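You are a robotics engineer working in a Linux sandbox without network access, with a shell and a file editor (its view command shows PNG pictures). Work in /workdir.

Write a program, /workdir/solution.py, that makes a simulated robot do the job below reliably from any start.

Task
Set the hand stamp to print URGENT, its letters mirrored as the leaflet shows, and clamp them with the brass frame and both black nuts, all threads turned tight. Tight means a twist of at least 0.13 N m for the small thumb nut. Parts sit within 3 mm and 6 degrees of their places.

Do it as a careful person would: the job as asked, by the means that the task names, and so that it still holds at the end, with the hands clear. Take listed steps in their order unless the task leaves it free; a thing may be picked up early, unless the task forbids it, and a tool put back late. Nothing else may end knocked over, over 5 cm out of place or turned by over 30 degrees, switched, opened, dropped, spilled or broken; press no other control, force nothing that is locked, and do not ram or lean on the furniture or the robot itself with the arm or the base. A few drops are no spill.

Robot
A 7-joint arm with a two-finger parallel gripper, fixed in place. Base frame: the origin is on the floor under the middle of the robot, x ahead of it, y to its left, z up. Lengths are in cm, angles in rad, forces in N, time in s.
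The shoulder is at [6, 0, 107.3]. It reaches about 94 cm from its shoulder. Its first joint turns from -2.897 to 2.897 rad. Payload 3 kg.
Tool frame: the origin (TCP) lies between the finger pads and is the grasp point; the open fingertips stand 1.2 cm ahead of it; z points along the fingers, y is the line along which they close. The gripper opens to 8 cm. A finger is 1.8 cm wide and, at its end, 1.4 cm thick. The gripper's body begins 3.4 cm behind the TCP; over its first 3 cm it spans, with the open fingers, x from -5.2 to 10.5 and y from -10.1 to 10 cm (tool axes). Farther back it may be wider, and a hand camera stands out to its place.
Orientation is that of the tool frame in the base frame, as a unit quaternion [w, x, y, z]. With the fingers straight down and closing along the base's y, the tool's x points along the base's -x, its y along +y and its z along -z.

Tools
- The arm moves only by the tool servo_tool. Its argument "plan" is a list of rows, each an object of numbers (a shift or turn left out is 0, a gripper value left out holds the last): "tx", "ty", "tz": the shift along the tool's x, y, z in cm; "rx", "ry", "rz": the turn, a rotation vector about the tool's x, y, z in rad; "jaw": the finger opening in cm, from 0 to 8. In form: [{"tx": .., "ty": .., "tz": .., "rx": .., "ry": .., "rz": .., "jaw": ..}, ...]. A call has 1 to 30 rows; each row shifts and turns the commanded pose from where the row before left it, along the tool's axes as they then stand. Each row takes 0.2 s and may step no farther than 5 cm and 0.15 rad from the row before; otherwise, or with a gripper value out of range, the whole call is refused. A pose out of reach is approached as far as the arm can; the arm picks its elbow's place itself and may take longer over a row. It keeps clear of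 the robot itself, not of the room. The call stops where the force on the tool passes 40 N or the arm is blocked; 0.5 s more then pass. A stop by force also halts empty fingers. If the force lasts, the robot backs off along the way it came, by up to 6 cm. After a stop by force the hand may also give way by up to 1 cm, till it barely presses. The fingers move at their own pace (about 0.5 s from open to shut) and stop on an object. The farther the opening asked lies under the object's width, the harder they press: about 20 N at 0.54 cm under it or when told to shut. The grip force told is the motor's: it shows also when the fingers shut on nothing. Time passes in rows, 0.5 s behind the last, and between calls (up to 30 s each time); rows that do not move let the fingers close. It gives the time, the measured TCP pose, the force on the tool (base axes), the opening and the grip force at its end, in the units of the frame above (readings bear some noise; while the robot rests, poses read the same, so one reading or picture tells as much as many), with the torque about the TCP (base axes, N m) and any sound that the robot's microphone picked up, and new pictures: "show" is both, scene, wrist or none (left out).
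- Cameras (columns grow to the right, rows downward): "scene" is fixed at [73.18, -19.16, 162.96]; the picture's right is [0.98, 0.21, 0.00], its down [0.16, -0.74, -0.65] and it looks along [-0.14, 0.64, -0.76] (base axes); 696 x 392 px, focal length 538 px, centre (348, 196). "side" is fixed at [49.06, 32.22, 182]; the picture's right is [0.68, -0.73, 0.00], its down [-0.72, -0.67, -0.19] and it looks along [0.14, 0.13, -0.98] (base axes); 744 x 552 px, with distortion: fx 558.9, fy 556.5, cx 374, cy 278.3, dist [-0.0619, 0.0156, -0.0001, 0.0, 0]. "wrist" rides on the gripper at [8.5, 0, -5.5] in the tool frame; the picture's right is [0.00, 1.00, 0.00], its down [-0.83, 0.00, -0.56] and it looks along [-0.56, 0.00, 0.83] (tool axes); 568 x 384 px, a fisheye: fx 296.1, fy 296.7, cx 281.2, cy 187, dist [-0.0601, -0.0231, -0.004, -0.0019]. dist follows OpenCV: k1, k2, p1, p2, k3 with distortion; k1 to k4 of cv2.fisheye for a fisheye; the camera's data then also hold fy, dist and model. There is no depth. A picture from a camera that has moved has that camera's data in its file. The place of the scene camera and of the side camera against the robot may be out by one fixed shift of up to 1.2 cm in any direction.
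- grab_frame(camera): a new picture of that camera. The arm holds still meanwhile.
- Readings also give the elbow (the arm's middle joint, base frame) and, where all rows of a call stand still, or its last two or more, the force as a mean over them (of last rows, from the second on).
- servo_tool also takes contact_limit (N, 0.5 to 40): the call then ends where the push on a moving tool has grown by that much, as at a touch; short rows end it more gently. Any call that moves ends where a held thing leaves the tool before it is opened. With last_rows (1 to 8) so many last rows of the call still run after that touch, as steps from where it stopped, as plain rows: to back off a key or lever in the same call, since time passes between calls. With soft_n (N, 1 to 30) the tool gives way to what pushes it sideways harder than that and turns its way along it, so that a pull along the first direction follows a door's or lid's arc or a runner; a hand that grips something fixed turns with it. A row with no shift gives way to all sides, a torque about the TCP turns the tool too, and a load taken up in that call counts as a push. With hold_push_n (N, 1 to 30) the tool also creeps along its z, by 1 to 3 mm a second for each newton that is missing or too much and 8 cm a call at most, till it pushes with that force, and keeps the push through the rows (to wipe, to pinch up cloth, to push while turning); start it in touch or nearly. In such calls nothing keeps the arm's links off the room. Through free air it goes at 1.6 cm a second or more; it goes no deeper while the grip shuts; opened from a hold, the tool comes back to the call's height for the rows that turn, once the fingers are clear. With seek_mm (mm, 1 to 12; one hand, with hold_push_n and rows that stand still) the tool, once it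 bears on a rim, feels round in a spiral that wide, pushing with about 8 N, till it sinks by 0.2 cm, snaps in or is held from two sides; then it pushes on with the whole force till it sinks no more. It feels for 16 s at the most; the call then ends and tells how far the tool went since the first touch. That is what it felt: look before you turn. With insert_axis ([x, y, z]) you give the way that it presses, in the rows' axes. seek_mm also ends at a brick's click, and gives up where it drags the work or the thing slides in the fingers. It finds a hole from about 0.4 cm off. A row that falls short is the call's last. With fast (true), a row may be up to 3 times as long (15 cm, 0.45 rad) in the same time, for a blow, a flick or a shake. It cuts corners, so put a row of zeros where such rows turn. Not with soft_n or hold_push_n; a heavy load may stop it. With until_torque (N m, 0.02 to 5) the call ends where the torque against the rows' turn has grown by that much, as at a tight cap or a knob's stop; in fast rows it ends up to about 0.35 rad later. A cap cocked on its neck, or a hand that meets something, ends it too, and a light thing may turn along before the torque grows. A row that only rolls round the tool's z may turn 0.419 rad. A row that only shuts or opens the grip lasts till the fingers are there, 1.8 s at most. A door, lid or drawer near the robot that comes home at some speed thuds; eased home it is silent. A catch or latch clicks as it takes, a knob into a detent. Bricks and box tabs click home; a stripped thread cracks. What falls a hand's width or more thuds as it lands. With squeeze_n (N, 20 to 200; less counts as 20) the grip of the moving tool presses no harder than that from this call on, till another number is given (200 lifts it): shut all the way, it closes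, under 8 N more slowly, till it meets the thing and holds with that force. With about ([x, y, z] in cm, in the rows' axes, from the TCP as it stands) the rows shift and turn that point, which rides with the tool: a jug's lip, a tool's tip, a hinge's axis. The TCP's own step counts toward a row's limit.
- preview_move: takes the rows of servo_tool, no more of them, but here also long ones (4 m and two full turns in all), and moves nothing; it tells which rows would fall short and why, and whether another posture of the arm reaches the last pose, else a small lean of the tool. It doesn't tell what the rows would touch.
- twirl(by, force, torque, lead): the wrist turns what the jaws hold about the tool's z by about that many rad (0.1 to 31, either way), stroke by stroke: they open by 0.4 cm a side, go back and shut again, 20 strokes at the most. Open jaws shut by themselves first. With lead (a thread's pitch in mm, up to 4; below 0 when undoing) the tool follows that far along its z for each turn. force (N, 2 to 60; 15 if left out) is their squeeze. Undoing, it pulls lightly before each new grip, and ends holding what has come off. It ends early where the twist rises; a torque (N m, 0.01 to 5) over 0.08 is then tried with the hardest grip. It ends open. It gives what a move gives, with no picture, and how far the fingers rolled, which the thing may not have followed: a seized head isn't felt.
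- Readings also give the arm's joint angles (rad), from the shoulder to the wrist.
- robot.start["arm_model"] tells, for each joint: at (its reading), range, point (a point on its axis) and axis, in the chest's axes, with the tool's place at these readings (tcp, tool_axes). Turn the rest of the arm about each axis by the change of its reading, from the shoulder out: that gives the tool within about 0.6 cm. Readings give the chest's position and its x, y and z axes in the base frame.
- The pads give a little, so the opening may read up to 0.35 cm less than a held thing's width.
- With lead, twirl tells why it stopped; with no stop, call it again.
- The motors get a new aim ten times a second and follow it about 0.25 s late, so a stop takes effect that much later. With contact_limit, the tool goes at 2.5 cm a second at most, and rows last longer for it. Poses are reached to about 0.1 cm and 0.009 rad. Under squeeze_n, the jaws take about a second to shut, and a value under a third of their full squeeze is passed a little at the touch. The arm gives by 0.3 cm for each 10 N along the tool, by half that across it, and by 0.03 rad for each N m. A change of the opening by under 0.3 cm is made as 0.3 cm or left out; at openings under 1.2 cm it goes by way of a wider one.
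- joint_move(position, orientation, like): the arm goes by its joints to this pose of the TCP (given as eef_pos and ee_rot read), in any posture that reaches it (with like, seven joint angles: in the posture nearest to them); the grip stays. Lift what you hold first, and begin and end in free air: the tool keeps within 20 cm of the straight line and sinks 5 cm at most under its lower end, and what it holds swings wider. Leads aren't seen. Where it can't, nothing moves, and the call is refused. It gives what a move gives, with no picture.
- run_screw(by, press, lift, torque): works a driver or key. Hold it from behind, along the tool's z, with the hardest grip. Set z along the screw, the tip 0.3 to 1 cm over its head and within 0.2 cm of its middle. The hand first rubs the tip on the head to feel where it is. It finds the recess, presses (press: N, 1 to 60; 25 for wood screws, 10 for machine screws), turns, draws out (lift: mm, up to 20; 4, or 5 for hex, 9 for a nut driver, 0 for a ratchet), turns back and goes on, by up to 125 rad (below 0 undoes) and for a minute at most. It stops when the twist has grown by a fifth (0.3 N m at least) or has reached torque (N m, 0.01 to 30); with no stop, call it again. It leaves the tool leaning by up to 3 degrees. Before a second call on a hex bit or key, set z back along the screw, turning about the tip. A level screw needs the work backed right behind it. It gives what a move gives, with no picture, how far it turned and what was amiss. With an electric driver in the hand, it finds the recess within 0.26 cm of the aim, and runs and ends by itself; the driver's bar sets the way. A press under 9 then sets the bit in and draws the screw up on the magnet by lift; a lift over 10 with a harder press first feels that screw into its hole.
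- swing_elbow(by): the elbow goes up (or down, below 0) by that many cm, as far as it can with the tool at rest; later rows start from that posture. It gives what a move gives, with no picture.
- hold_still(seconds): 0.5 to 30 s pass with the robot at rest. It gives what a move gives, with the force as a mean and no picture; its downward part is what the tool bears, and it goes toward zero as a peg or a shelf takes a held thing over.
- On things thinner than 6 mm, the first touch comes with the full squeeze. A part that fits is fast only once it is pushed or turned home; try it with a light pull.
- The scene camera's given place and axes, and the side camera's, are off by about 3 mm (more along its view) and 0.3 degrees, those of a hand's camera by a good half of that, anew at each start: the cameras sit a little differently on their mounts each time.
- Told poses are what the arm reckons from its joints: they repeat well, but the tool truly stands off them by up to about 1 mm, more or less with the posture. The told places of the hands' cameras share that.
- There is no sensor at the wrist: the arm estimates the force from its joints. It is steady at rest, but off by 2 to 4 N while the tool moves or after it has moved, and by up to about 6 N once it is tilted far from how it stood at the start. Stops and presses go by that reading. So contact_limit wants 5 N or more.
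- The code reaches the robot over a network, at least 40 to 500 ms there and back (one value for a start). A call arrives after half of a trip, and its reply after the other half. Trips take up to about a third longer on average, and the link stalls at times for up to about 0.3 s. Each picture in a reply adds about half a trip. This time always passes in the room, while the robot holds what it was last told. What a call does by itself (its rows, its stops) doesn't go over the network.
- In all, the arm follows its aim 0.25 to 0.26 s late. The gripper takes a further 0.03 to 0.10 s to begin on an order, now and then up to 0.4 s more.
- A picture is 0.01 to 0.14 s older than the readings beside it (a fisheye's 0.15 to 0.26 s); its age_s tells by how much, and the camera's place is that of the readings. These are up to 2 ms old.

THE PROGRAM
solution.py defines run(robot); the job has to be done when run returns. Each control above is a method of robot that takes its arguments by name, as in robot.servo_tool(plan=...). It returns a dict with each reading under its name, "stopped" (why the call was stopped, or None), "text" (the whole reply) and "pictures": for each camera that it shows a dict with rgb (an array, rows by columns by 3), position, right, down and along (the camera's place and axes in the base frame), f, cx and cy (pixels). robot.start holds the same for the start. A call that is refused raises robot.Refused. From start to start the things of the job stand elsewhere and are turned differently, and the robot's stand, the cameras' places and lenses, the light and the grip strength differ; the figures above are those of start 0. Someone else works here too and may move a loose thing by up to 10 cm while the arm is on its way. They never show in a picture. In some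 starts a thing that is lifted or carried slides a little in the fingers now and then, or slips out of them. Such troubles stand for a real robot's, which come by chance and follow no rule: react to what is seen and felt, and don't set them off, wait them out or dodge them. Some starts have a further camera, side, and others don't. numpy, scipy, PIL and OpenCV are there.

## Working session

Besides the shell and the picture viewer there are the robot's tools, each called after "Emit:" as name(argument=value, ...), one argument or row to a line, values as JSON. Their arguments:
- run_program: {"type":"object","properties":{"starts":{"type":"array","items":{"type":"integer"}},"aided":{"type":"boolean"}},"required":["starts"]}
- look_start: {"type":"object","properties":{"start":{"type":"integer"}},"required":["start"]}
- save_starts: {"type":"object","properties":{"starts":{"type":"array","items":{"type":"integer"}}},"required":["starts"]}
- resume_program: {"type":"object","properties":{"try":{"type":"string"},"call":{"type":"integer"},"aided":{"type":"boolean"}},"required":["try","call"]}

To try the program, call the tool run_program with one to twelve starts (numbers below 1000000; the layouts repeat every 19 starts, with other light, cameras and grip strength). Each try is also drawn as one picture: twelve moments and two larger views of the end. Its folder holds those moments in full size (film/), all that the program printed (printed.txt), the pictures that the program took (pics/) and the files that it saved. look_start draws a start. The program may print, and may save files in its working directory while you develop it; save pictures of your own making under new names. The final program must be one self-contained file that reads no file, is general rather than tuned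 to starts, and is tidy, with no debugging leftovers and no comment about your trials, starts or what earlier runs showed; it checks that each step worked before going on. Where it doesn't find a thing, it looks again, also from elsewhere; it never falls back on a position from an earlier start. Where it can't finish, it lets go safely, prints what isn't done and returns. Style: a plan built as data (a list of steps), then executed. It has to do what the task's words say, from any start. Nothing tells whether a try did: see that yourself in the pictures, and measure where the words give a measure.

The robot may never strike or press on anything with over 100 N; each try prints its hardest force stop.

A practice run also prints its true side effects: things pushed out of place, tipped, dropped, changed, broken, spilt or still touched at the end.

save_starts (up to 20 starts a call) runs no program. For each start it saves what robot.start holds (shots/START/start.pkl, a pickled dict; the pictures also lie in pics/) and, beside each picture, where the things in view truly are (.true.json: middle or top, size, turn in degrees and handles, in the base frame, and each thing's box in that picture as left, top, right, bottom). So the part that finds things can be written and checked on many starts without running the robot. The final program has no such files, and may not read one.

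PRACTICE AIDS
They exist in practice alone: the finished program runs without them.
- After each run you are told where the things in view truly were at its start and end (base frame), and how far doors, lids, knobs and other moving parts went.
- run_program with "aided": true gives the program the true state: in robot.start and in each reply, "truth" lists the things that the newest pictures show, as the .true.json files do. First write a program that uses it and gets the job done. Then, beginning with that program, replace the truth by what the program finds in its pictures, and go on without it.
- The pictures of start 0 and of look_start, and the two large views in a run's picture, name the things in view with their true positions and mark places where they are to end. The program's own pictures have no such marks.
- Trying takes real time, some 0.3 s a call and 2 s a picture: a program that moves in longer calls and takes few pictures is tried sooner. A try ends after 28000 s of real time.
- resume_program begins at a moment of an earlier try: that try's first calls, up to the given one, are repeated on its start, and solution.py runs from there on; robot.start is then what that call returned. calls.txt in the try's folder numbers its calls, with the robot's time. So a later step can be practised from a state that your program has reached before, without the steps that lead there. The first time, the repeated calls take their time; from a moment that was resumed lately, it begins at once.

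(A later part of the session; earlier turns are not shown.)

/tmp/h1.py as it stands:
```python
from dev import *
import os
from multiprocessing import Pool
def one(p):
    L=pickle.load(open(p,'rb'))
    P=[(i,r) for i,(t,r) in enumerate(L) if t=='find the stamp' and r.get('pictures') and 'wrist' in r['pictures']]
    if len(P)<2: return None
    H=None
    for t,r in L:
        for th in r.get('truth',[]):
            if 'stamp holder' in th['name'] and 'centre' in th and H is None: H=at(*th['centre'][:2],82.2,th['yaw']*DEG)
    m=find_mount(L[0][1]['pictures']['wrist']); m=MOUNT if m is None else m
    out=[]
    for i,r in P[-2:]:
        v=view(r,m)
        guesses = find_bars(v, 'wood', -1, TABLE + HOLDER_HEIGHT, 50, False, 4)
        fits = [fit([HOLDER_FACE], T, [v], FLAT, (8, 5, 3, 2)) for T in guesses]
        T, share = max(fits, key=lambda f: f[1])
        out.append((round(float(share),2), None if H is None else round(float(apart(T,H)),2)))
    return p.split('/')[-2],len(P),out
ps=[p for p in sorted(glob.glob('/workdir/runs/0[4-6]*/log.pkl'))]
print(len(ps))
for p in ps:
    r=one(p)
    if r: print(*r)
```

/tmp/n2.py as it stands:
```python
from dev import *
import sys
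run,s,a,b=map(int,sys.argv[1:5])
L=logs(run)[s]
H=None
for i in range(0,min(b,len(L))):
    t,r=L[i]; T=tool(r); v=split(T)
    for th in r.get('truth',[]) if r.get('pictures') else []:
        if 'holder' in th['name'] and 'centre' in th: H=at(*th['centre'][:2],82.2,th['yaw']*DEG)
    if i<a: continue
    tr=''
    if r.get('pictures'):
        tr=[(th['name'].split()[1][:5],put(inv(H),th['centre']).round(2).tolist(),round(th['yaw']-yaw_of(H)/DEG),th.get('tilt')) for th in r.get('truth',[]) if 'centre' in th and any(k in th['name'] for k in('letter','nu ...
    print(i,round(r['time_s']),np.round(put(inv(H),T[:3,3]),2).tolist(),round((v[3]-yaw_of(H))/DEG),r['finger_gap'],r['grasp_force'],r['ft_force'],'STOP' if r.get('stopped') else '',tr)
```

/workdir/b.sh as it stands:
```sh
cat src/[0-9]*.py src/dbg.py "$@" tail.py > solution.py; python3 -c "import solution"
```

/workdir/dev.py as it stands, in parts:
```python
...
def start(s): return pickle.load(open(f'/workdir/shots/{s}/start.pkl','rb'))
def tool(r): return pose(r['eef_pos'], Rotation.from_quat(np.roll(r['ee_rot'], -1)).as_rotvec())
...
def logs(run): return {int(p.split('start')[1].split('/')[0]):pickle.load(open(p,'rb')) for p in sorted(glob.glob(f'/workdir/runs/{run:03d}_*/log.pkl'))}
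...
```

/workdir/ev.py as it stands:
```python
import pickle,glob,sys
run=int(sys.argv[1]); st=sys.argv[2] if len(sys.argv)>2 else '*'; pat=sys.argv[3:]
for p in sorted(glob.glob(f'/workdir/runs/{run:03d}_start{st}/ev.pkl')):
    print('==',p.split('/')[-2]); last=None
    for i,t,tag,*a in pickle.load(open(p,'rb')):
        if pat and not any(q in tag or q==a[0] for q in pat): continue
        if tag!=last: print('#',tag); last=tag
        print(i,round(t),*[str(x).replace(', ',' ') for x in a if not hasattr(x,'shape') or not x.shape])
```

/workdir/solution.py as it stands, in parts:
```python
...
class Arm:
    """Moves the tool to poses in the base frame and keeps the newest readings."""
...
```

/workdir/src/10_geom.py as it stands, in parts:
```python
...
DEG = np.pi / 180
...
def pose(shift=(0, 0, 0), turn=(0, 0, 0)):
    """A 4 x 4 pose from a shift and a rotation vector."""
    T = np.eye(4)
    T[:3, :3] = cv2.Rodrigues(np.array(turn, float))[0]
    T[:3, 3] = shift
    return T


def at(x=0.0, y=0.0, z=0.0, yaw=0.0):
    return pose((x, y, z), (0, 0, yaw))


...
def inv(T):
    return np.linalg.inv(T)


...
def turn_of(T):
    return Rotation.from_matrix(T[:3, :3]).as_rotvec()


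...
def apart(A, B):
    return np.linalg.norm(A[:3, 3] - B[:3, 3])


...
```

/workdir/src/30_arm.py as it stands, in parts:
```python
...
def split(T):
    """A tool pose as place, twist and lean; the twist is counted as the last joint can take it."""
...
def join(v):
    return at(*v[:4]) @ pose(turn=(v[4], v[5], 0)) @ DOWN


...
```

```bash
cd /workdir && cat > /tmp/fk.py <<'EOF'
from dev import *
from scipy.optimize import least_squares
L=logs(69)[223]; M=L[0][1]['arm_model']
def fk(q):
    T=np.eye(4); T[:3,3]=M['tcp']; T[:3,:3]=np.array(M['tool_axes']).T
    A=np.eye(4)
    for k in range(7):
        p=np.array(M['point'][k]); a=np.array(M['axis'][k]); a=a/np.linalg.norm(a)
        A=A@at(*p)@pose(turn=a*(q[k]-M['at'][k]))@at(*-p)
    return at(0,0,107.31)@A@T
def ik(T,like):
    like=np.array(like); R=np.array(M['range'])
    f=lambda q: np.r_[(fk(q)[:3,3]-T[:3,3]),30*turn_of(inv(T)@fk(q)),0.05*(q-like)]
    return least_squares(f,np.clip(like,R[:,0]+1e-3,R[:,1]-1e-3),bounds=(R[:,0],R[:,1])).x
def dev(q0,q1):
    P=np.array([fk(q0+(q1-q0)*s)[:3,3] for s in np.linspace(0,1,21)])
    a,b=P[0],P[-1]; d=b-a; t=np.clip(((P-a)@d)/(d@d+1e-9),0,1)
    return np.linalg.norm(P-a-t[:,None]*d,axis=1).max().round(1), (min(a[2],b[2])-P[:,2].min()).round(1)
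q0=np.array(L[141][1]['joint angles']); T0=tool(L[141][1]); print(fk(q0)[:3,3],T0[:3,3])
qs=L[0][1]['joint angles']; Ts=tool(L[0][1])
for name,T in (('same point',at(*T0[:3,3])@pose(turn=turn_of(Ts))),('start',Ts),('same pose',T0),('higher',at(*T0[:3,3]+[0,0,10])@pose(turn=turn_of(Ts))),('lower',at(*T0[:3,3]+[0,0,-5])@pose(turn=turn_of(Ts))),('upright same twist',join(np.r_[split(T0)[:4],0,0]))):
    q1=ik(T,qs); print(name,q1.round(2),apart(fk(q1),T).round(2),dev(q0,q1))
EOF
python3 -c "exec(open('/tmp/fk.py').read())"; python3 -c "
from dev import *
L=logs(63)[11]
for i,(t,r) in enumerate(L):
    v=split(tool(r)); print(i,t[-12:],np.round(v[:3],1).tolist(),np.round(v[3:]/DEG).tolist(),r['joint angles'])
" | sed -n '10,30p'; python3 ev.py 63 11 | grep unwind
```

```text
[ 53.747  27.548  95.985] [ 53.720  27.570  95.910]
same point [ 0.600  0.150 -0.080  2.190  0.020  0.800  0.510] 0.0 (np.float64(11.9), np.float64(0.0))
start [ 0.740 -0.420  0.010  2.320  0.010  1.240  0.750] 0.0 (np.float64(17.3), np.float64(0.0))
same pose [ 0.690  0.090 -0.050  2.420  1.240  0.090  1.780] 0.0 (np.float64(14.5), np.float64(0.0))
higher [ 0.620  0.020 -0.100  2.070  0.000  1.040  0.520] 0.0 (np.float64(12.7), np.float64(0.0))
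lower [ 0.590  0.240 -0.060  2.210  0.030  0.690  0.510] 0.0 (np.float64(10.0), np.float64(0.0))
upright same twist [ 1.810  1.510 -1.750  2.070  1.430  1.700  2.080] 0.0 (np.float64(33.8), np.float64(17.9))
9 nd the parts [61.7, 15.6, 86.9] [45.0, -0.0, 20.0] [0.714, 0.565, -0.438, 1.843, 0.077, 1.091, -0.536]
10 nd the parts [61.7, 15.6, 86.9] [45.0, -0.0, 20.0] [0.714, 0.565, -0.438, 1.843, 0.077, 1.089, -0.536]
11 nd the parts [73.0, 25.6, 86.9] [45.0, -0.0, 20.0] [0.576, 1.056, -0.335, 0.941, 0.145, 1.499, -0.464]
12 nd the parts [73.0, 25.6, 86.9] [45.0, -0.0, 20.0] [0.576, 1.054, -0.335, 0.941, 0.145, 1.497, -0.464]
13 drag [54.8, 20.7, 83.0] [45.0, -0.0, 20.0] [0.82, 0.524, -0.4, 2.023, 0.093, 0.965, -0.417]
14 drag [54.8, 20.7, 83.0] [45.0, 0.0, 20.0] [0.82, 0.524, -0.4, 2.023, 0.093, 0.967, -0.417]
15 drag [54.8, 20.7, 83.0] [45.0, 0.0, 20.0] [0.82, 0.524, -0.4, 2.023, 0.093, 0.967, -0.417]
16 drag [50.8, 16.0, 78.8] [-45.0, -0.0, 35.0] [0.648, 0.56, -0.454, 2.157, 0.866, 1.077, 0.333]
17 drag [50.8, 16.0, 77.9] [-45.0, -0.0, 35.0] [0.639, 0.581, -0.442, 2.149, 0.878, 1.068, 0.323]
18 drag [52.9, 13.9, 77.7] [-45.0, -0.0, 35.0] [0.592, 0.625, -0.452, 2.082, 0.855, 1.108, 0.307]
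19 drag [52.9, 13.9, 81.0] [-45.0, -0.0, 35.0] [0.606, 0.545, -0.476, 2.107, 0.805, 1.14, 0.351]
20 drag [57.3, 9.6, 82.9] [-45.0, 0.0, 20.0] [0.663, 0.506, -0.56, 2.115, 0.686, 0.949, 0.407]
21 drag [57.3, 9.6, 82.9] [-45.0, 0.0, 20.0] [0.663, 0.506, -0.56, 2.115, 0.686, 0.949, 0.407]
22 drag [43.4, 37.0, 82.8] [-45.0, -0.0, 20.0] [1.094, 0.415, -0.37, 2.229, 0.81, 0.712, 0.864]
23 drag [43.4, 37.0, 82.8] [-45.0, -0.0, 20.0] [1.094, 0.415, -0.37, 2.229, 0.81, 0.712, 0.862]
24 drag [43.4, 37.0, 82.8] [-45.0, -0.0, 20.0] [1.094, 0.415, -0.37, 2.229, 0.81, 0.712, 0.862]
25 drag [39.0, 41.4, 78.4] [-45.0, -0.0, 0.0] [1.398, 0.543, -0.445, 2.244, 0.536, 0.456, 1.302]
26 drag [39.0, 41.4, 77.6] [-45.0, -0.0, 0.0] [1.384, 0.562, -0.428, 2.238, 0.548, 0.443, 1.293]
27 drag [41.1, 39.3, 77.6] [-45.0, 0.0, 0.0] [1.328, 0.557, -0.428, 2.246, 0.552, 0.438, 1.232]
28 drag [41.2, 39.2, 80.7] [-45.0, -0.0, 0.0] [1.374, 0.48, -0.487, 2.271, 0.485, 0.489, 1.279]
29 drag [45.5, 34.8, 83.0] [-45.0, 0.0, 20.0] [1.007, 0.414, -0.342, 2.22, 0.773, 0.721, 0.833]
56 181 unwind [0.475 0.394 -0.583 2.19 -2.417 -0.344 -0.695] [1.016 -0.129 -0.557 2.515 -0.094 0.735 0.534]
```

```bash
cd /workdir && cat > xo.py <<'EOF'

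def _run(robot):
    arm = Arm(robot)
    qs = [0.744, -0.417, 0.014, 2.316, 0.007, 1.243, 0.752]
    P = arm.pose[:3, 3]
    q = robot.start['joint angles']
    down = [0.0, 0.0, 1.0, 0.001]
    cands = [('as before', P, down, qs), ('no like', P, down, None), ('higher', P + [0, 0, 10], down, qs), ('higher nearer', P + [-8, -4, 12], down, qs), ('start', [42.9, 29.3, 114.3], down, qs),
             ('same pose', P, robot.start['ee_rot'], [0.69, 0.09, -0.05, 2.42, 1.24, 0.09, 1.78])]
    for name, p, o, like in cands:
        try:
            kw = dict(like=like) if like else {}
            r = robot.joint_move(position=list(map(float, p)), orientation=o, **kw)
            print(name, 'OK', r['text'])
            break
        except robot.Refused as e:
            print(name, 'refused', e)
EOF
sh b.sh xo.py; tail -5 solution.py; cat tail.py
```

```text
_run = run
def run(robot):
    try: _run(robot)
    finally: dump()

_run = run
def run(robot):
    try: _run(robot)
    finally: dump()
```

```bash
cd /workdir && sed -i 's/^def _run(robot)/def run(robot)/' xo.py && sh b.sh xo.py && echo ok
```

```text
ok
```

Emit:
resume_program(
  try="069_start223",
  call=166,
  aided=true,
)

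```text
start 223: the program ran to its end; ended at 295 s after 6 calls; force stops 0; side effects: stamp frame is still touched; picture: runs/070_start223/film.png
truly, at the start (base frame, cm): letter u block middle [40.2, 49.4, 75.2], turned -45.0 degrees; letter r block middle [48.9, 55.3, 75.2], turned 110.0 degrees; letter g block middle [53.8, 46.2, 75.2], turned 75.0 degrees; letter e block middle [58.4, 22.7, 75.2], turned -180.0 degrees; letter n block middle [57.1, 61.0, 75.2], turned 104.0 degrees; letter t block middle [46.5, 45.8, 75.2], turned -80.0 degrees; brass frame middle [67.2, 26.8, 75.6], turned -49.0 degrees; small thumb nut middle [48.1, 31.0, 74.5], turned -11.0 degrees; small thumb nut middle [67.2, 12.7, 74.5], turned 39.0 degrees; letter f block middle [44.4, 38.3, 75.2], turned -39.0 degrees; letter c block middle [53.8, 39.5, 75.2], turned -49.0 degrees
truly, at the end (base frame, cm): letter u block middle [72.5, 40.0, 82.6], turned -45.0 degrees; letter r block middle [71.2, 41.2, 82.6], turned -45.0 degrees; letter g block middle [70.0, 42.5, 82.6], turned -45.0 degrees; letter e block middle [68.7, 43.7, 82.6], turned -45.0 degrees; letter n block middle [67.5, 44.9, 82.6], turned 135.0 degrees; letter t block middle [66.2, 46.2, 82.6], turned -45.0 degrees; brass frame middle [58.9, 22.4, 94.8], turned -45.0 degrees; small thumb nut middle [48.1, 31.0, 74.5], turned -11.0 degrees; small thumb nut middle [67.2, 12.7, 74.5], turned 39.0 degrees; letter c block middle [53.8, 39.5, 75.2], turned -49.0 degrees; letter f block middle [44.4, 38.3, 75.2], turned -39.0 degrees; frame rest middle [67.2, 26.8, 74.7], turned -49.0 degrees; stamp holder middle [69.3, 43.1, 79.5], turned -45.0 degrees; sender label middle [92.3, 20.4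, 80.5], turned 45.0 degrees; postcard middle [83.4, 4.2, 75.4], turned -45.0 degrees
truly, parts that move: white carton right bottom flap turns from 90 (shut) to 0 (open) degrees: -0 at the start, -0 to -0 on the way, -0 at the end; white carton right wall turns from 90 (shut) to 0 (open) degrees: 2 at the start, 2 to 2 on the way, 2 at the end; white carton right top flap turns from 90 (shut) to 0 (open) degrees: -0 at the start, -0 to -0 on the way, -0 at the end
as before refused it found no way there; nothing moved
no like refused it found no way there; nothing moved
higher refused it found no way there; nothing moved
higher nearer refused it found no way there; nothing moved
start refused it found no way there; nothing moved
same pose refused it found no way there; nothing moved
t 293.5 calls 1 cpu 1
```

Emit:
resume_program(
  try="069_start223",
  call=181,
  aided=true,
)

```text
refused: call: 1 to 178 in that try
```

Emit:
resume_program(
  try="069_start223",
  call=178,
  aided=true,
)

```text
start 223: the program ran to its end; ended at 325 s after 1 calls; force stops 0; side effects: none; picture: runs/071_start223/film.png
truly, at the start (base frame, cm): letter u block middle [40.2, 49.4, 75.2], turned -45.0 degrees; letter r block middle [48.9, 55.3, 75.2], turned 110.0 degrees; letter g block middle [53.8, 46.2, 75.2], turned 75.0 degrees; letter e block middle [58.4, 22.7, 75.2], turned -180.0 degrees; letter n block middle [57.1, 61.0, 75.2], turned 104.0 degrees; letter t block middle [46.5, 45.8, 75.2], turned -80.0 degrees; brass frame middle [67.2, 26.8, 75.6], turned -49.0 degrees; small thumb nut middle [48.1, 31.0, 74.5], turned -11.0 degrees; small thumb nut middle [67.2, 12.7, 74.5], turned 39.0 degrees; letter f block middle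 [44.4, 38.3, 75.2], turned -39.0 degrees; letter c block middle [53.8, 39.5, 75.2], turned -49.0 degrees
truly, at the end (base frame, cm): letter u block middle [72.5, 40.0, 82.6], turned -45.0 degrees; letter r block middle [71.2, 41.2, 82.6], turned -45.0 degrees; letter g block middle [70.0, 42.5, 82.6], turned -45.0 degrees; letter e block middle [68.7, 43.7, 82.6], turned -45.0 degrees; letter n block middle [67.5, 44.9, 82.6], turned 135.0 degrees; letter t block middle [66.2, 46.2, 82.6], turned -45.0 degrees; brass frame middle [58.7, 22.3, 74.2], turned -45.0 degrees; small thumb nut middle [48.1, 31.0, 74.5], turned -11.0 degrees; small thumb nut middle [67.2, 12.7, 74.5], turned 39.0 degrees; letter c block middle [53.8, 39.5, 75.2], turned -49.0 degrees; letter f block middle [44.4, 38.3, 75.2], turned -39.0 degrees; frame rest middle [67.2, 26.8, 74.7], turned -49.0 degrees; stamp holder middle [69.3, 43.1, 79.5], turned -45.0 degrees; sender label middle [92.3, 20.4, 80.5], turned 45.0 degrees; postcard middle [83.4, 4.2, 75.4], turned -45.0 degrees; red tape gun middle [37.1, 63.1, 76.9], turned 55.0 degrees
as before OK time_s: 325.2
eef_pos: [53.49, 27.39, 94.04]
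ee_rot: [0.001, 0.001, 1.0, 0.003]
ft_force: [0.5, -0.5, -0.9]
ft_torque: [-0.06, -0.13, -0.01]
finger_gap: 4.79
grasp_force: 0.0
joint angles: [0.476, 0.175, 0.047, 2.211, -0.007, 0.752, 0.531]
elbow: [17.91, 6.59, 137.0]
chest position: [-0.01, 0.01, 107.31]
chest axes: [[1.0, 0.0, 0.0], [0.0, 1.0, 0.0], [0.0, 0.0, 1.0]]
t 321.1 calls 1 cpu 1
```

```bash
cd /workdir && python3 ev.py 69 222 | sed -n '/set on the left/,/set on the right/p' | grep -v "twist" | cut -c1-170; python3 ev.py 69 225 | sed -n '/set on the left/,/run the left/p' | cut -c1-170;  python3 ev.py 69 230 | sed -n '/letter G/,/letter E/p' | cut -c1-170
```

```text
# set on the left nut
171 321 take nut grip x0.0 yaw90 lean-0 skew0 [1.92 -24.13 -8.2 0.0 0.0 0.13]
172 322 take [0.15 0.24 0.0 0.0 0.0 0.0] 0.97
175 326 fit_held [0.0 0.02 0.03 -1.42 0.0 -0.0] 0.91
178 333 fit_held [0.0 0.02 -0.02 -0.54 0.0 -0.0] 0.91
178 333 follow_frame [-0.06 0.03 0.0 0.0 0.0 0.03] 0.39
183 340 stop stopped in row 7: the force on the tool changed by as much as was aske [67.26 45.28 84.64] [0.6 0.4 0.3] 0.01
183 340 release [-7.99 0.01 0.93 0.05 -0.37 0.13] [0.6 0.4 0.3]
186 343 find_placed [-0.04 0.07 0.02 0.0 0.0 -0.0] 0.94
186 343 find_placed [-0.04 0.1 0.44 0.0 0.0 -0.0] 0.92
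# run the left nut down
188 348 follow_frame [-0.11 -0.11 0.0 0.0 0.0 -0.12] 0.56
192 354 CENTRED 0.015 5 2.12
193 358 stop stopped in row 13: the force on the tool passed its limit at 40 N (the [67.13 45.29 84.03] [-0.2 0.8 -0.2] -0.05
193 358 TROUBLE stopped in row 13: the force on the tool passed its limit at 40 N (the readings 
196 363 follow_frame [0.04 -0.08 0.0 0.0 0.0 0.16] 0.52
200 369 CENTRED -0.016 5 2.14
216 435 stop stopped in row 13: the force on the tool passed its limit at 40 N (the [67.18 45.23 84.08] [-0.7 -0.5 0.3] -0.16
216 435 TROUBLE stopped in row 13: the force on the tool passed its limit at 40 N (the readings 
219 440 follow_frame [-0.15 -0.04 0.0 0.0 0.0 0.2] 0.46
223 446 CENTRED -0.096 5 2.1
# tighten the left nut
230 466 follow_frame [-0.09 0.03 0.0 0.0 0.0 0.05] 0.41
234 472 CENTRED -0.132 5 2.08
266 550 UNDO -0.05 [2.1 2.08 2.08 2.1 2.12 2.62 2.12 2.14] 16.5
301 602 find_placed [0.15 0.22 -0.0 0.0 0.0 0.0] 0.86
301 602 find_placed [0.17 0.2 -0.37 0.0 0.0 0.0] 0.83
# set on the right nut
# set on the left nut
138 314 take nut grip x0.0 yaw90 lean-0 skew0 [-3.78 -9.18 -8.2 0.0 0.0 0.06]
139 315 take [0.01 0.0 0.0 0.0 0.0 0.0] 0.75
141 320 TROUBLE the grip on the nut closed to 0.0 cm
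144 329 take nut grip x-0.0 yaw0 lean-0 skew0 [6.79 -20.79 -8.2 0.0 0.0 0.06]
145 330 take [-0.01 -0.03 0.0 0.0 0.0 0.0] 0.92
148 335 fit_held [0.01 0.0 0.04 -0.0 1.63 0.0] 0.68
151 344 fit_held [0.04 0.0 -0.02 -0.01 0.99 0.0] 0.94
151 344 follow_frame [-0.07 -0.02 0.0 0.0 0.0 0.19] 0.47
156 354 stop stopped in row 13: the force on the tool changed by as much as was ask [49.53 55.82 84.54] [-0.9 0.5 1.7] -0.02
156 354 release [-7.92 0.02 0.84 -0.06 0.22 -0.12] [-0.9 0.5 1.7]
159 358 find_placed [0.06 0.02 0.02 0.0 0.0 -0.0] 0.69
159 358 find_placed [0.09 0.02 0.44 0.0 0.0 -0.0] 0.69
# run the left nut down
# set the letter G
53 98 shift G
54 103 take G grip x0.0 yaw90 lean-0 skew[0.0 0.0 -15.0] [3.02 -9.57 -8.2 0.0 0.0 34.73]
55 104 take [0.03 0.11 0.0 0.0 0.0 -0.77] 1.0
58 109 set_down [3.0 -11.0 -8.2 -0.0 -0.0 30.0]
60 112 fit_held [0.0 0.02 0.34 -0.23 0.02 0.0] 0.78
62 115 release [2.97 -11.04 -8.09 0.08 -0.07 29.99] [0.0 -1.4 1.6]
65 120 take G grip x0.0 yaw90 lean-0 skew0 [3.0 -11.0 -8.2 -0.0 -0.0 30.0]
66 121 take [-0.28 0.08 0.0 0.0 0.0 -10.48] 0.17
66 121 search G [3.0 -11.0 -8.2]
68 124 match 0.54 G on its side [28.39 71.65 74.0 -0.0 -0.0 -90.0]
68 124 match 0.52 G on its back [25.86 29.98 74.0 0.0 0.0 90.0]
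68 124 match 0.69 G on its side [26.14 52.37 74.0 0.0 0.0 -18.0]
68 124 shift G
69 130 take G grip x0.0 yaw90 lean-0 skew[0.0 0.0 -15.0] [2.66 -10.36 -8.2 0.0 0.0 30.52]
70 130 take [-0.01 0.01 0.0 0.0 0.0 -0.66] 1.0
73 135 set_down [3.0 -11.0 -8.2 -0.0 -0.0 30.0]
75 138 fit_held [-0.01 0.03 0.37 -2.27 -0.06 0.01] 0.88
77 142 release [3.06 -11.01 -8.21 -0.27 -0.08 30.15] [-1.0 0.3 1.3]
80 146 take G grip x0.0 yaw90 lean-0 skew0 [3.0 -11.0 -8.2 -0.0 -0.0 30.0]
81 147 take [0.03 0.61 0.0 0.0 0.0 9.83] 0.92
81 147 shift G
83 157 take G grip x-0.0 yaw-90 lean20 skew0 [2.73 -10.46 -8.2 -0.0 -0.0 39.83]
84 158 take [-0.01 -0.07 0.0 0.0 0.0 -6.73] 1.0
84 158 shift G
86 168 take G grip x0.0 yaw90 lean-0 skew[0.0 0.0 -15.0] [2.77 -10.51 -8.2 -0.0 -0.0 33.1]
87 168 take [0.03 0.03 0.0 0.0 0.0 -1.97] 0.98
90 174 set_down [3.0 -11.0 -8.2 -0.0 -0.0 30.0]
92 177 fit_held [0.01 0.03 0.3 -8.23 0.02 -0.0] 0.6
94 180 release [3.02 -10.97 -8.21 -0.08 0.08 30.12] [-1.1 -0.1 1.1]
97 184 take G grip x0.0 yaw90 lean-0 skew0 [3.0 -11.0 -8.2 -0.0 -0.0 30.0]
98 185 take [-0.06 -0.21 0.0 0.0 0.0 -11.67] 0.13
98 185 shift G
99 189 take G grip x0.0 yaw90 lean-0 skew[0.0 0.0 -15.0] [2.63 -10.25 -8.2 0.0 0.0 32.61]
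100 190 take [-0.01 -0.01 0.0 0.0 0.0 -3.91] 1.0
103 195 set_down [3.0 -11.0 -8.2 -0.0 -0.0 30.0]
105 198 fit_held [0.01 0.0 0.22 -0.26 0.05 0.0] 0.86
107 201 release [2.96 -10.95 -8.18 -0.06 0.08 30.31] [-0.7 -1.1 1.8]
109 204 TROUBLE the G could not be taken
111 207 take G grip x0.0 yaw90 lean-0 skew0 [3.0 -11.0 -8.2 -0.0 -0.0 30.0]
112 208 take [-0.05 0.08 0.0 0.0 0.0 -0.5] 1.0
115 212 fit_held [0.01 0.0 0.02 -0.53 0.06 -0.0] 0.92
118 219 fit_held [0.01 0.0 -0.01 -0.12 0.02 0.0] 0.9
118 219 refit_holder [0.1 0.01 0.0 0.0 0.0 0.07] 0.95
125 228 release [0.6 -0.03 0.2 0.02 0.01 0.1] [0.5 0.2 -0.1]
128 231 find_placed [-0.07 0.02 -0.01 -0.01 0.01 -0.1] 1.0
128 231 find_placed [0.04 0.09 -0.1 -2.14 0.28 -0.04] 0.12
# set the letter E
```

```bash
cd /workdir && python3 -c "import sys; sys.argv=['x',69,222,186,200]; exec(open('/tmp/n2.py').read())" | cut -c1-330; python3 -c "import sys; sys.argv=['x',69,222,213,226]; exec(open('/tmp/n2.py').read())" | cut -c1-330;  python3 -c "
from dev import *
L=logs(69)[225]
for i in range(136,146):
    r=L[i][1]; print(i,r['time_s'],r['eef_pos'],r['finger_gap'],[(t['centre']) for t in r.get('truth',[]) if 'nut' in t['name'] and 'centre' in t] if r.get('pictures') else '')
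"
```

```text
186 343 [-7.96, 0.11, 4.43] 90 2.96 0.1 [-0.6, 2.4, -0.3]  [('u', [4.45, 0.07, 0.4], 0, 0), ('r', [2.69, 0.0, 0.4], 0, 0), ('g', [0.92, 0.07, 0.4], 0, 0), ('e', [-0.78, 0.07, 0.4], 0, 0), ('n', [-2.55, 0.0, 0.4], 0, 0), ('t', [-4.53, 0.0, 0.4], 0, 0), ('frame', [0.07, 0.07, 0.2], 0, 0), ('thumb', [-7.99, 0.07, 1.4], 96, 0)]
187 347 [-8.0, 0.18, 3.89] 180 2.96 0.1 [-0.2, -0.6, 0.0]  
188 348 [-8.0, 0.18, 3.91] 180 2.96 0.0 [-0.3, -0.5, 0.2]  [('u', [4.45, 0.07, 0.4], 0, 0), ('r', [2.69, 0.0, 0.4], 0, 0), ('g', [0.92, 0.07, 0.4], 0, 0), ('e', [-0.78, 0.07, 0.4], 0, 0), ('n', [-2.55, 0.0, 0.4], 0, 0), ('t', [-4.53, 0.0, 0.4], 0, 0), ('frame', [0.07, 0.07, 0.2], 0, 0), ('thumb', [-7.99, 0.07, 1.4], 96, 0)]
189 350 [-8.09, 0.08, 1.88] 180 2.96 0.1 [0.8, 1.0, -1.1]  
190 351 [-8.04, 0.08, 1.84] 139 2.56 0.1 [-0.2, 0.9, 0.8]  
191 353 [-8.07, 0.11, 1.86] 140 2.12 16.4 [1.4, 1.4, 0.0]  
192 354 [-8.07, 0.11, 1.86] 140 2.62 0.1 [-1.6, 0.1, 0.1]  
193 358 [-8.1, 0.08, 1.83] 139 2.86 0.2 [-0.2, 0.8, -0.2] STOP 
194 360 [-8.12, 0.08, 5.05] 139 2.86 0.2 [-0.9, 0.4, -0.5]  
195 362 [-8.08, 0.13, 3.8] 180 2.86 0.1 [-1.1, 0.4, -1.0]  
196 363 [-8.09, 0.13, 3.8] 180 2.86 0.0 [-1.1, 0.4, -0.9]  [('u', [4.45, 0.07, 0.4], 0, 0), ('r', [2.69, 0.0, 0.4], 0, 0), ('g', [0.85, 0.0, 0.4], 0, 0), ('e', [-0.85, 0.0, 0.4], 0, 0), ('n', [-2.55, 0.0, 0.4], 0, 0), ('t', [-4.53, 0.0, 0.4], 0, 0), ('frame', [-0.0, 0.0, 0.2], 0, 0), ('thumb', [-7.99, 0.07, 1.4], 16, 0)]
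197 364 [-8.07, 0.04, 1.86] 180 2.86 0.1 [0.4, 0.8, -1.0]  
198 366 [-8.03, 0.03, 1.86] 140 2.54 0.0 [-0.4, 0.9, -1.8]  
199 367 [-8.05, 0.06, 1.84] 140 2.14 16.3 [0.4, 0.3, 1.3]  
213 423 [-8.05, 0.01, 1.82] 140 2.65 0.1 [-0.6, 0.6, -1.2]  
214 427 [-7.97, 0.06, 1.86] 140 2.62 0.1 [1.6, 0.2, 0.6]  
215 431 [-8.04, -0.01, 1.85] 140 2.58 0.1 [-0.1, 0.0, -1.9]  
216 435 [-8.03, 0.08, 1.88] 139 2.96 0.2 [-0.7, -0.5, 0.3] STOP 
217 436 [-7.98, 0.06, 5.08] 140 2.96 0.1 [-0.3, -0.5, -0.6]  
218 439 [-7.99, 0.03, 3.84] 180 2.96 0.1 [0.4, 0.3, -1.5]  
219 440 [-8.0, 0.02, 3.81] 180 2.96 0.1 [0.5, 0.2, -1.5]  [('u', [4.38, 0.0, 0.4], 0, 0), ('r', [2.69, 0.0, 0.4], 0, 0), ('g', [0.85, 0.0, 0.4], 0, 0), ('e', [-0.85, 0.0, 0.4], 0, 0), ('n', [-2.55, 0.0, 0.4], 0, 0), ('t', [-4.53, 0.0, 0.4], 0, 0), ('frame', [-0.07, -0.07, 0.2], 0, 0), ('thumb', [-7.99, 0.07, 1.1], 174, 0)]
220 441 [-8.22, -0.04, 1.9] 180 2.96 0.1 [-0.3, 0.4, -0.8]  
221 443 [-8.17, -0.05, 1.85] 140 2.56 0.1 [0.3, 0.2, -0.8]  
222 444 [-8.15, 0.05, 1.9] 140 2.1 16.3 [2.8, 2.1, -0.6]  
223 446 [-8.22, -0.04, 1.89] 140 2.6 0.0 [-0.1, 0.6, -1.4]  
224 449 [-8.17, 0.01, 1.89] 140 2.65 0.1 [0.6, 0.9, -1.2]  
225 454 [-8.14, 0.09, 1.84] 140 2.62 0.1 [-0.9, -0.6, 0.4]  
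136 304.0 [50.11, 55.01, 88.94] 4.78 [[45.3, 30.7, 74.5], [46.0, 46.3, 74.5]]
137 312.2 [46.03, 46.45, 80.33] 3.38 
138 313.9 [46.08, 46.33, 78.67] 3.38 
139 315.1 [46.08, 46.34, 78.69] 3.38 [[45.3, 30.7, 74.5], [46.0, 46.3, 74.5]]
140 317.8 [46.06, 46.33, 75.56] 3.38 
141 319.5 [46.05, 46.32, 75.46] 0.0 
142 321.0 [46.06, 46.32, 75.46] 0.59 
143 323.1 [46.02, 46.32, 78.7] 0.59 
144 328.6 [45.29, 30.65, 78.65] 3.3 
145 329.8 [45.3, 30.64, 78.67] 3.3 [[45.3, 30.7, 74.5], [41.4, 43.7, 74.5]]
```

```bash
cd /workdir && sed -i "s/    if len(P)<2: return None/    if len(P)<2 or not L[0][1].get('pictures',{}).get('wrist'): return None/" /tmp/h1.py && time python3 -c "exec(open('/tmp/h1.py').read())" > /tmp/h1.txt; python3 - <<'EOF'
import ast
R=[l for l in open('/tmp/h1.txt') if '[' in l]
D=[(l.split()[0],ast.literal_eval(l[l.index('['):])) for l in R]
print(len(D))
print('overview worst',sorted([(d[0][0],d[0][1] or 0,n) for n,d in D])[:12])
print('overview off',[(d[0],n) for n,d in D if (d[0][1] or 0)>0.6])
print('close worst',sorted([(d[1][0],d[1][1] or 0,n) for n,d in D])[:12])
print('close off',[(d[1],n) for n,d in D if (d[1][1] or 0)>0.3])
EOF
cat ed.py; sed -n 1,196p src/50_bench.py
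```

```text
49
overview worst [(0.68, 4.32, '069_start226'), (0.7, 0.58, '069_start238'), (0.71, 0.35, '049_start48'), (0.73, 0.13, '040_start86'), (0.8, 0.35, '056_start105'), (0.82, 0.01, '061_start131'), (0.83, 0.11, '056_start108'), (0.84, 0.2, '069_start222'), (0.85, 0.27, '056_start112'), (0.87, 0.24, '065_start218'), (0.88, 0.03, '056_start104'), (0.89, 0.18, '061_start124')]
overview off [((0.68, 4.32), '069_start226')]
close worst [(0.91, 0.07, '069_start222'), (0.92, 0.03, '065_start219'), (0.92, 0.12, '056_start108'), (0.92, 0.14, '069_start226'), (0.94, 0.11, '065_start220'), (0.98, 0.07, '061_start124'), (0.99, 0.05, '065_start212'), (0.99, 0.06, '061_start121'), (0.99, 0.06, '069_start229'), (0.99, 0.07, '061_start127'), (0.99, 0.07, '063_start11'), (0.99, 0.16, '065_start214')]
close off []
def sub(f,a,b):
    import glob
    f=glob.glob(f'/workdir/src/{f}*')[0]; s=open(f).read(); assert s.count(a)==1,(f,s.count(a),a); open(f,'w').write(s.replace(a,b))
def cut(f,a,b,new):
    """replace from a up to (not including) b"""
    import glob
    f=glob.glob(f'/workdir/src/{f}*')[0]; s=open(f).read(); i=s.index(a); j=s.index(b,i) if b else len(s); open(f,'w').write(s[:i]+new+s[j:])


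# ---------------------------------------------------------------- the bench

CELL = 0.4
HAND_SKIN = np.vstack([box.skin(3) for box in HAND + STALK])
STAND_SKIN = np.vstack([box.skin(0.5) for box in STAND])


def leaflet_box(foot, width=LEAFLET_WIDTH):
    """The leaflet with the room behind it, from the middle of its foot."""
    return Box((-width / 2, width / 2), (0, 10), (-5, LEAFLET_HEIGHT), foot @ pose(turn=(-LEAFLET_LEAN, 0, 0)))


class Bench:
    """What the pictures have shown of the table and the things on it."""

    def __init__(self, holder):
        self.holder = holder
        self.parts = []
        self.map_frame = holder @ at(0, -6, -HOLDER_HEIGHT)
        self.cells = grid(self.map_frame, 46, 32, CELL)
        self.wood, self.paper = np.zeros((2, *self.cells.shape[:2]))
        self.leaflet = leaflet_box(holder @ at(0, 4, -HOLDER_HEIGHT), 70)
        self.clutter = np.zeros((0, 3))
        self.leads = {}         # where a part of a kind was glimpsed or last held
        self.heading = 0.0      # of the part that was last set down

    def local(self, T):
        return inv(self.holder) @ T

    def on_table(self, x, y):
        return self.holder @ at(x, y, -HOLDER_HEIGHT)

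    def boxes(self, parts):
        return [box for part in parts for box in part.kind.boxes(part.pose)]

    def loose(self, kind):
        return [part for part in self.parts if not part.fitted and kind in (part.kind, part.kind.upright)]

    def fitted(self):
        return [part for part in self.parts if part.fitted]

    def forget(self, part):
        self.parts = [other for other in self.parts if other is not part]

    def past_stand(self, view):
        return view.behind([box.moved(self.holder) for box in STAND] + self.boxes(self.fitted()))

    def chart(self, view):
        """Adds what a view shows of bare wood, clutter and the leaflet."""
        view = self.past_stand(view)
        seen = np.linalg.norm(self.cells - view.place, axis=-1) < 2.2 * (view.place[2] - TABLE)
        seen &= view.sees(self.cells)
        x, y, _ = np.moveaxis(put(inv(self.holder), self.cells), 2, 0)
        front = seen & (np.abs(x) < 24) & (np.abs(y + 14) < 14)
        if front.sum() < 500:
            return
        wood, red = (ndimage.uniform_filter(view.sample(tone, view.project(self.cells)), 2) for tone in ('wood', 'red'))
        wood, red = wood - np.median(wood[front]), red - np.median(red[front])
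        self.wood += seen & (np.abs(wood) < 14) & (np.abs(red) < 9)
        self.paper += seen & (wood < -22)
        unknown = ndimage.binary_opening(self.wood == 0, np.ones((6, 6))) & (np.abs(x) > 15) & (y > -29) & (y < 4)
        self.clutter = self.cells[::2, ::2][unknown[::2, ::2]] + (0, 0, 6.5)
        self.place_leaflet((np.abs(x) < 22) & (y > 2))

    def place_leaflet(self, allowed):
        """Looks for the line where the leaflet's paper meets the wood."""
        evidence = (self.paper - self.wood) / np.maximum(self.paper + self.wood, 1)
        best = 0.35
        for yaw in np.arange(-30, 31, 1.5) * DEG:
            x, y, _ = np.moveaxis(grid(at(yaw=-yaw), 24, 14, CELL), 2, 0)
            strip = (np.abs(x) < LEAFLET_WIDTH / 2 + 2) & (np.abs(y) < 1.6)
            paper = strip & (np.abs(x) < LEAFLET_WIDTH / 2) & (y > 0)
            kernel = (2.0 * paper - strip) / strip.sum()
            score = allowed * cv2.filter2D(evidence, -1, kernel, borderType=cv2.BORDER_CONSTANT)
            if score.max() > best:
                best = score.max()
                self.leaflet = leaflet_box(at(*self.cells.reshape(-1, 3)[score.argmax()], yaw_of(self.map_frame) + yaw))

    def scan(self, view, with_frame=True):
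        """Notes the loose parts that a view shows on the table."""
        view = self.past_stand(view).behind([self.leaflet])
        for kind, T in [*find_letters(view), *find_nuts(view), *(find_frame(view) if with_frame else ())]:
            distance = np.linalg.norm(view.place - T[:3, 3])
            known = [part for part in self.loose(kind) if kind is not NUT or apart(part.pose, T) < 1.5]
            if not is_whole(view, kind, T):
                self.leads[kind] = T[:3, 3]
            elif not known:
                self.parts.append(Part(kind, T, seen_from=distance))
                if kind is FRAME and T[2, 3] > TABLE + 0.6 * REST_HEIGHT and not self.loose(FRAME_REST):
                    self.parts.append(Part(FRAME_REST, level(T, TABLE)))
            elif distance < known[0].seen_from or apart(known[0].pose, T) > 0.8:
                known[0].kind, known[0].pose, known[0].seen_from = kind, T, distance

    def scan_holder(self, view, kind):
        """Notes a part of a kind that lies astray on the holder."""
        for floor in (self.holder, raised(self.holder, 1.4)):
            found = (find_frame(view, floor[2, 3]) if kind is FRAME else
                     find_nuts(view, floor[2, 3], (1, 1, 1, 0, 0, 0)) if kind is NUT else
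                     find_leaning(view, kind, floor))
            for _, T in found:
                over_holder = (np.abs(self.local(T)[:3, 3]) < (10, 2.6, 2.5)).all()
                known = any(apart(T, part.pose) < 1 for part in self.parts if kind is not FRAME)
                if over_holder and not known and is_whole(view, kind, T):
                    if kind is NUT:
                        T = level(T, min(self.holder[2, 3] + np.array(NUT_LEVELS), key=lambda z: abs(z - T[2, 3])))
                    self.parts.append(Part(kind, T))
                    return

    def past_all(self, view, skip=()):
        """A view without the places that the known things cover."""
        boxes = self.boxes(part for part in self.parts if part not in skip and part.kind is not FRAME_REST)
        return self.past_stand(view).behind([self.leaflet] + [box.grown(0.15) for box in boxes])

    def strangers(self, view, kind):
        """Points of the table where an unknown thing lies that looks somewhat like a fallen part of a kind."""
        view, points = self.past_all(view), self.cells + (0, 0, 1.1)
        near = np.linalg.norm(points - view.place, axis=-1) < 1.7 * (view.place[2] - TABLE)
        near &= ndimage.binary_closing(self.wood > 0, np.ones((10, 10)))
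        like = np.zeros(near.shape)
        like[near] = likeness(view, kind, points[near])
        blobs = [blob for blob in patches(ndimage.uniform_filter(like, 3) > 0.6, 3) if len(blob) < 90]
        matches = [match_fallen(view, fallen_kinds(kind), self.cells[blob[:, 1], blob[:, 0]].mean(0), STENCIL_YAWS[::3])
                   for blob in sorted(blobs, key=len, reverse=True)[:12]]
        points = [T[:3, 3] for score, _, T in sorted(matches, key=lambda match: -match[0]) if score > 0.5]
        return [point for point in points if not self.in_clutter(point)]

    def in_clutter(self, point):
        """Whether more of the table is covered about a point than a small part would cover."""
        about = np.linalg.norm((self.cells - point)[..., :2], axis=-1) < 4
        beside_stand = abs(put(inv(self.holder), point)[0]) > 15
        return beside_stand and (self.wood[about] == 0).sum() * CELL ** 2 > 12

    def scan_fallen(self, view, kind, point):
        """Notes a part of a kind that has fallen over at a point; a nut's top is taken to face as it was set down."""
        yaws = self.heading + STENCIL_YAWS[:30] - np.pi / 2 if kind is NUT else STENCIL_YAWS
        score, lying, T = match_fallen(self.past_all(view), fallen_kinds(kind), point, yaws)
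        if score > (0.85 if kind is NUT else 0.68):
            self.parts.append(Part(lying, T, seen_from=np.inf))

    def obstacles(self, skip=()):
        return np.vstack([put(self.holder, STAND_SKIN)]
                         + [put(part.pose, part.kind.skin) for part in self.parts if part not in skip])

    def clearance(self, T, gap, points, cargo=()):
        """How far the hand at a pose, with what it carries, stays from the points, the leaflet and the table."""
        skin = put(T, HAND_SKIN)
        least = min(self.leaflet.distance(skin).min() - 0.7, skin[:, 2].min() - TABLE - 0.3)
        points = (points - T[:3, 3]) @ T[:3, :3]
        for box in HAND + STALK + fingers(gap) + list(cargo):
            near = points[(np.abs(points - box.T[:3, 3]) < np.abs(box.T[:3, :3]) @ box.half + 1.5).all(1)]
            least = min(least, box.distance(near).min(initial=1.5))
        return least

    def allows(self, T, gap, skip=(), margin=0.25):
        return within_reach(T) and self.clearance(T, gap, self.obstacles(skip)) > margin

    def overhang(self, T):
        """A price for the hand's reaching over clutter of unknown height."""
        points = put(inv(T), self.clutter)
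        return min(3.0, 0.15 * sum((box.distance(points) < 0.7).sum() for box in HAND + STALK))

    def is_free(self, kind, T, skip, margin=2.5):
        """Whether a part at this pose would stand on bare wood, with room round it."""
        x, y, _ = put(inv(self.map_frame) @ T, kind.skin[::7]).T
        bare = ndimage.distance_transform_edt(self.wood > 0) * CELL
        room = ndimage.map_coordinates(bare, [y / CELL + len(bare) // 2, x / CELL + bare.shape[1] // 2], order=0)
        return room.min() > margin - 1 and kind.distance(T, self.obstacles(skip)) > margin

    def ways(self, A, B, gap, cargo):
        """Clear ways from one tool pose to another, the lowest first."""
        points = np.vstack([self.obstacles(), self.clutter])

        def forward(T, depth):
            """The pose drawn in front of the holder."""
            return self.holder @ at(y=min(0, -depth - self.local(T)[1, 3])) @ self.local(T)

        def clear(P, Q):
            upright = np.allclose(P[:2], Q[:2], atol=1e-6) and np.allclose(P[:3, :3], Q[:3, :3], atol=1e-6)
            return upright or all(stretch(T) < 71 and self.clearance(T, gap, points, cargo) > 0.3
                                  for T in between(P, Q, 1.5, 0.15))

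        for height, depth in itertools.product((6, 8, 11, 15, 20, 26), (-20, 9, 17, 25)):
            ends = [raised(T, max(0, TABLE + height - T[2, 3])) for T in (A, B)]
            inner = [forward(T, depth) for T in ends]
            if cargo and depth > 0:
                inner[1:] = [raised(inner[1], TABLE + height - inner[1][2, 3]), inner[1]]
            elif cargo and abs(ends[1][2, 3] - ends[0][2, 3]) > 3:
                continue
            way = [A]
            for T in (ends[0], *inner, ends[1], B):
                if not np.allclose(T, way[-1], atol=0.02):
                    way.append(T)
            if all(clear(P, Q) for P, Q in zip(way, way[1:])):
                yield way[1:] or [B]
real	0m32.680s
user	0m30.830s
sys	0m1.756s
```

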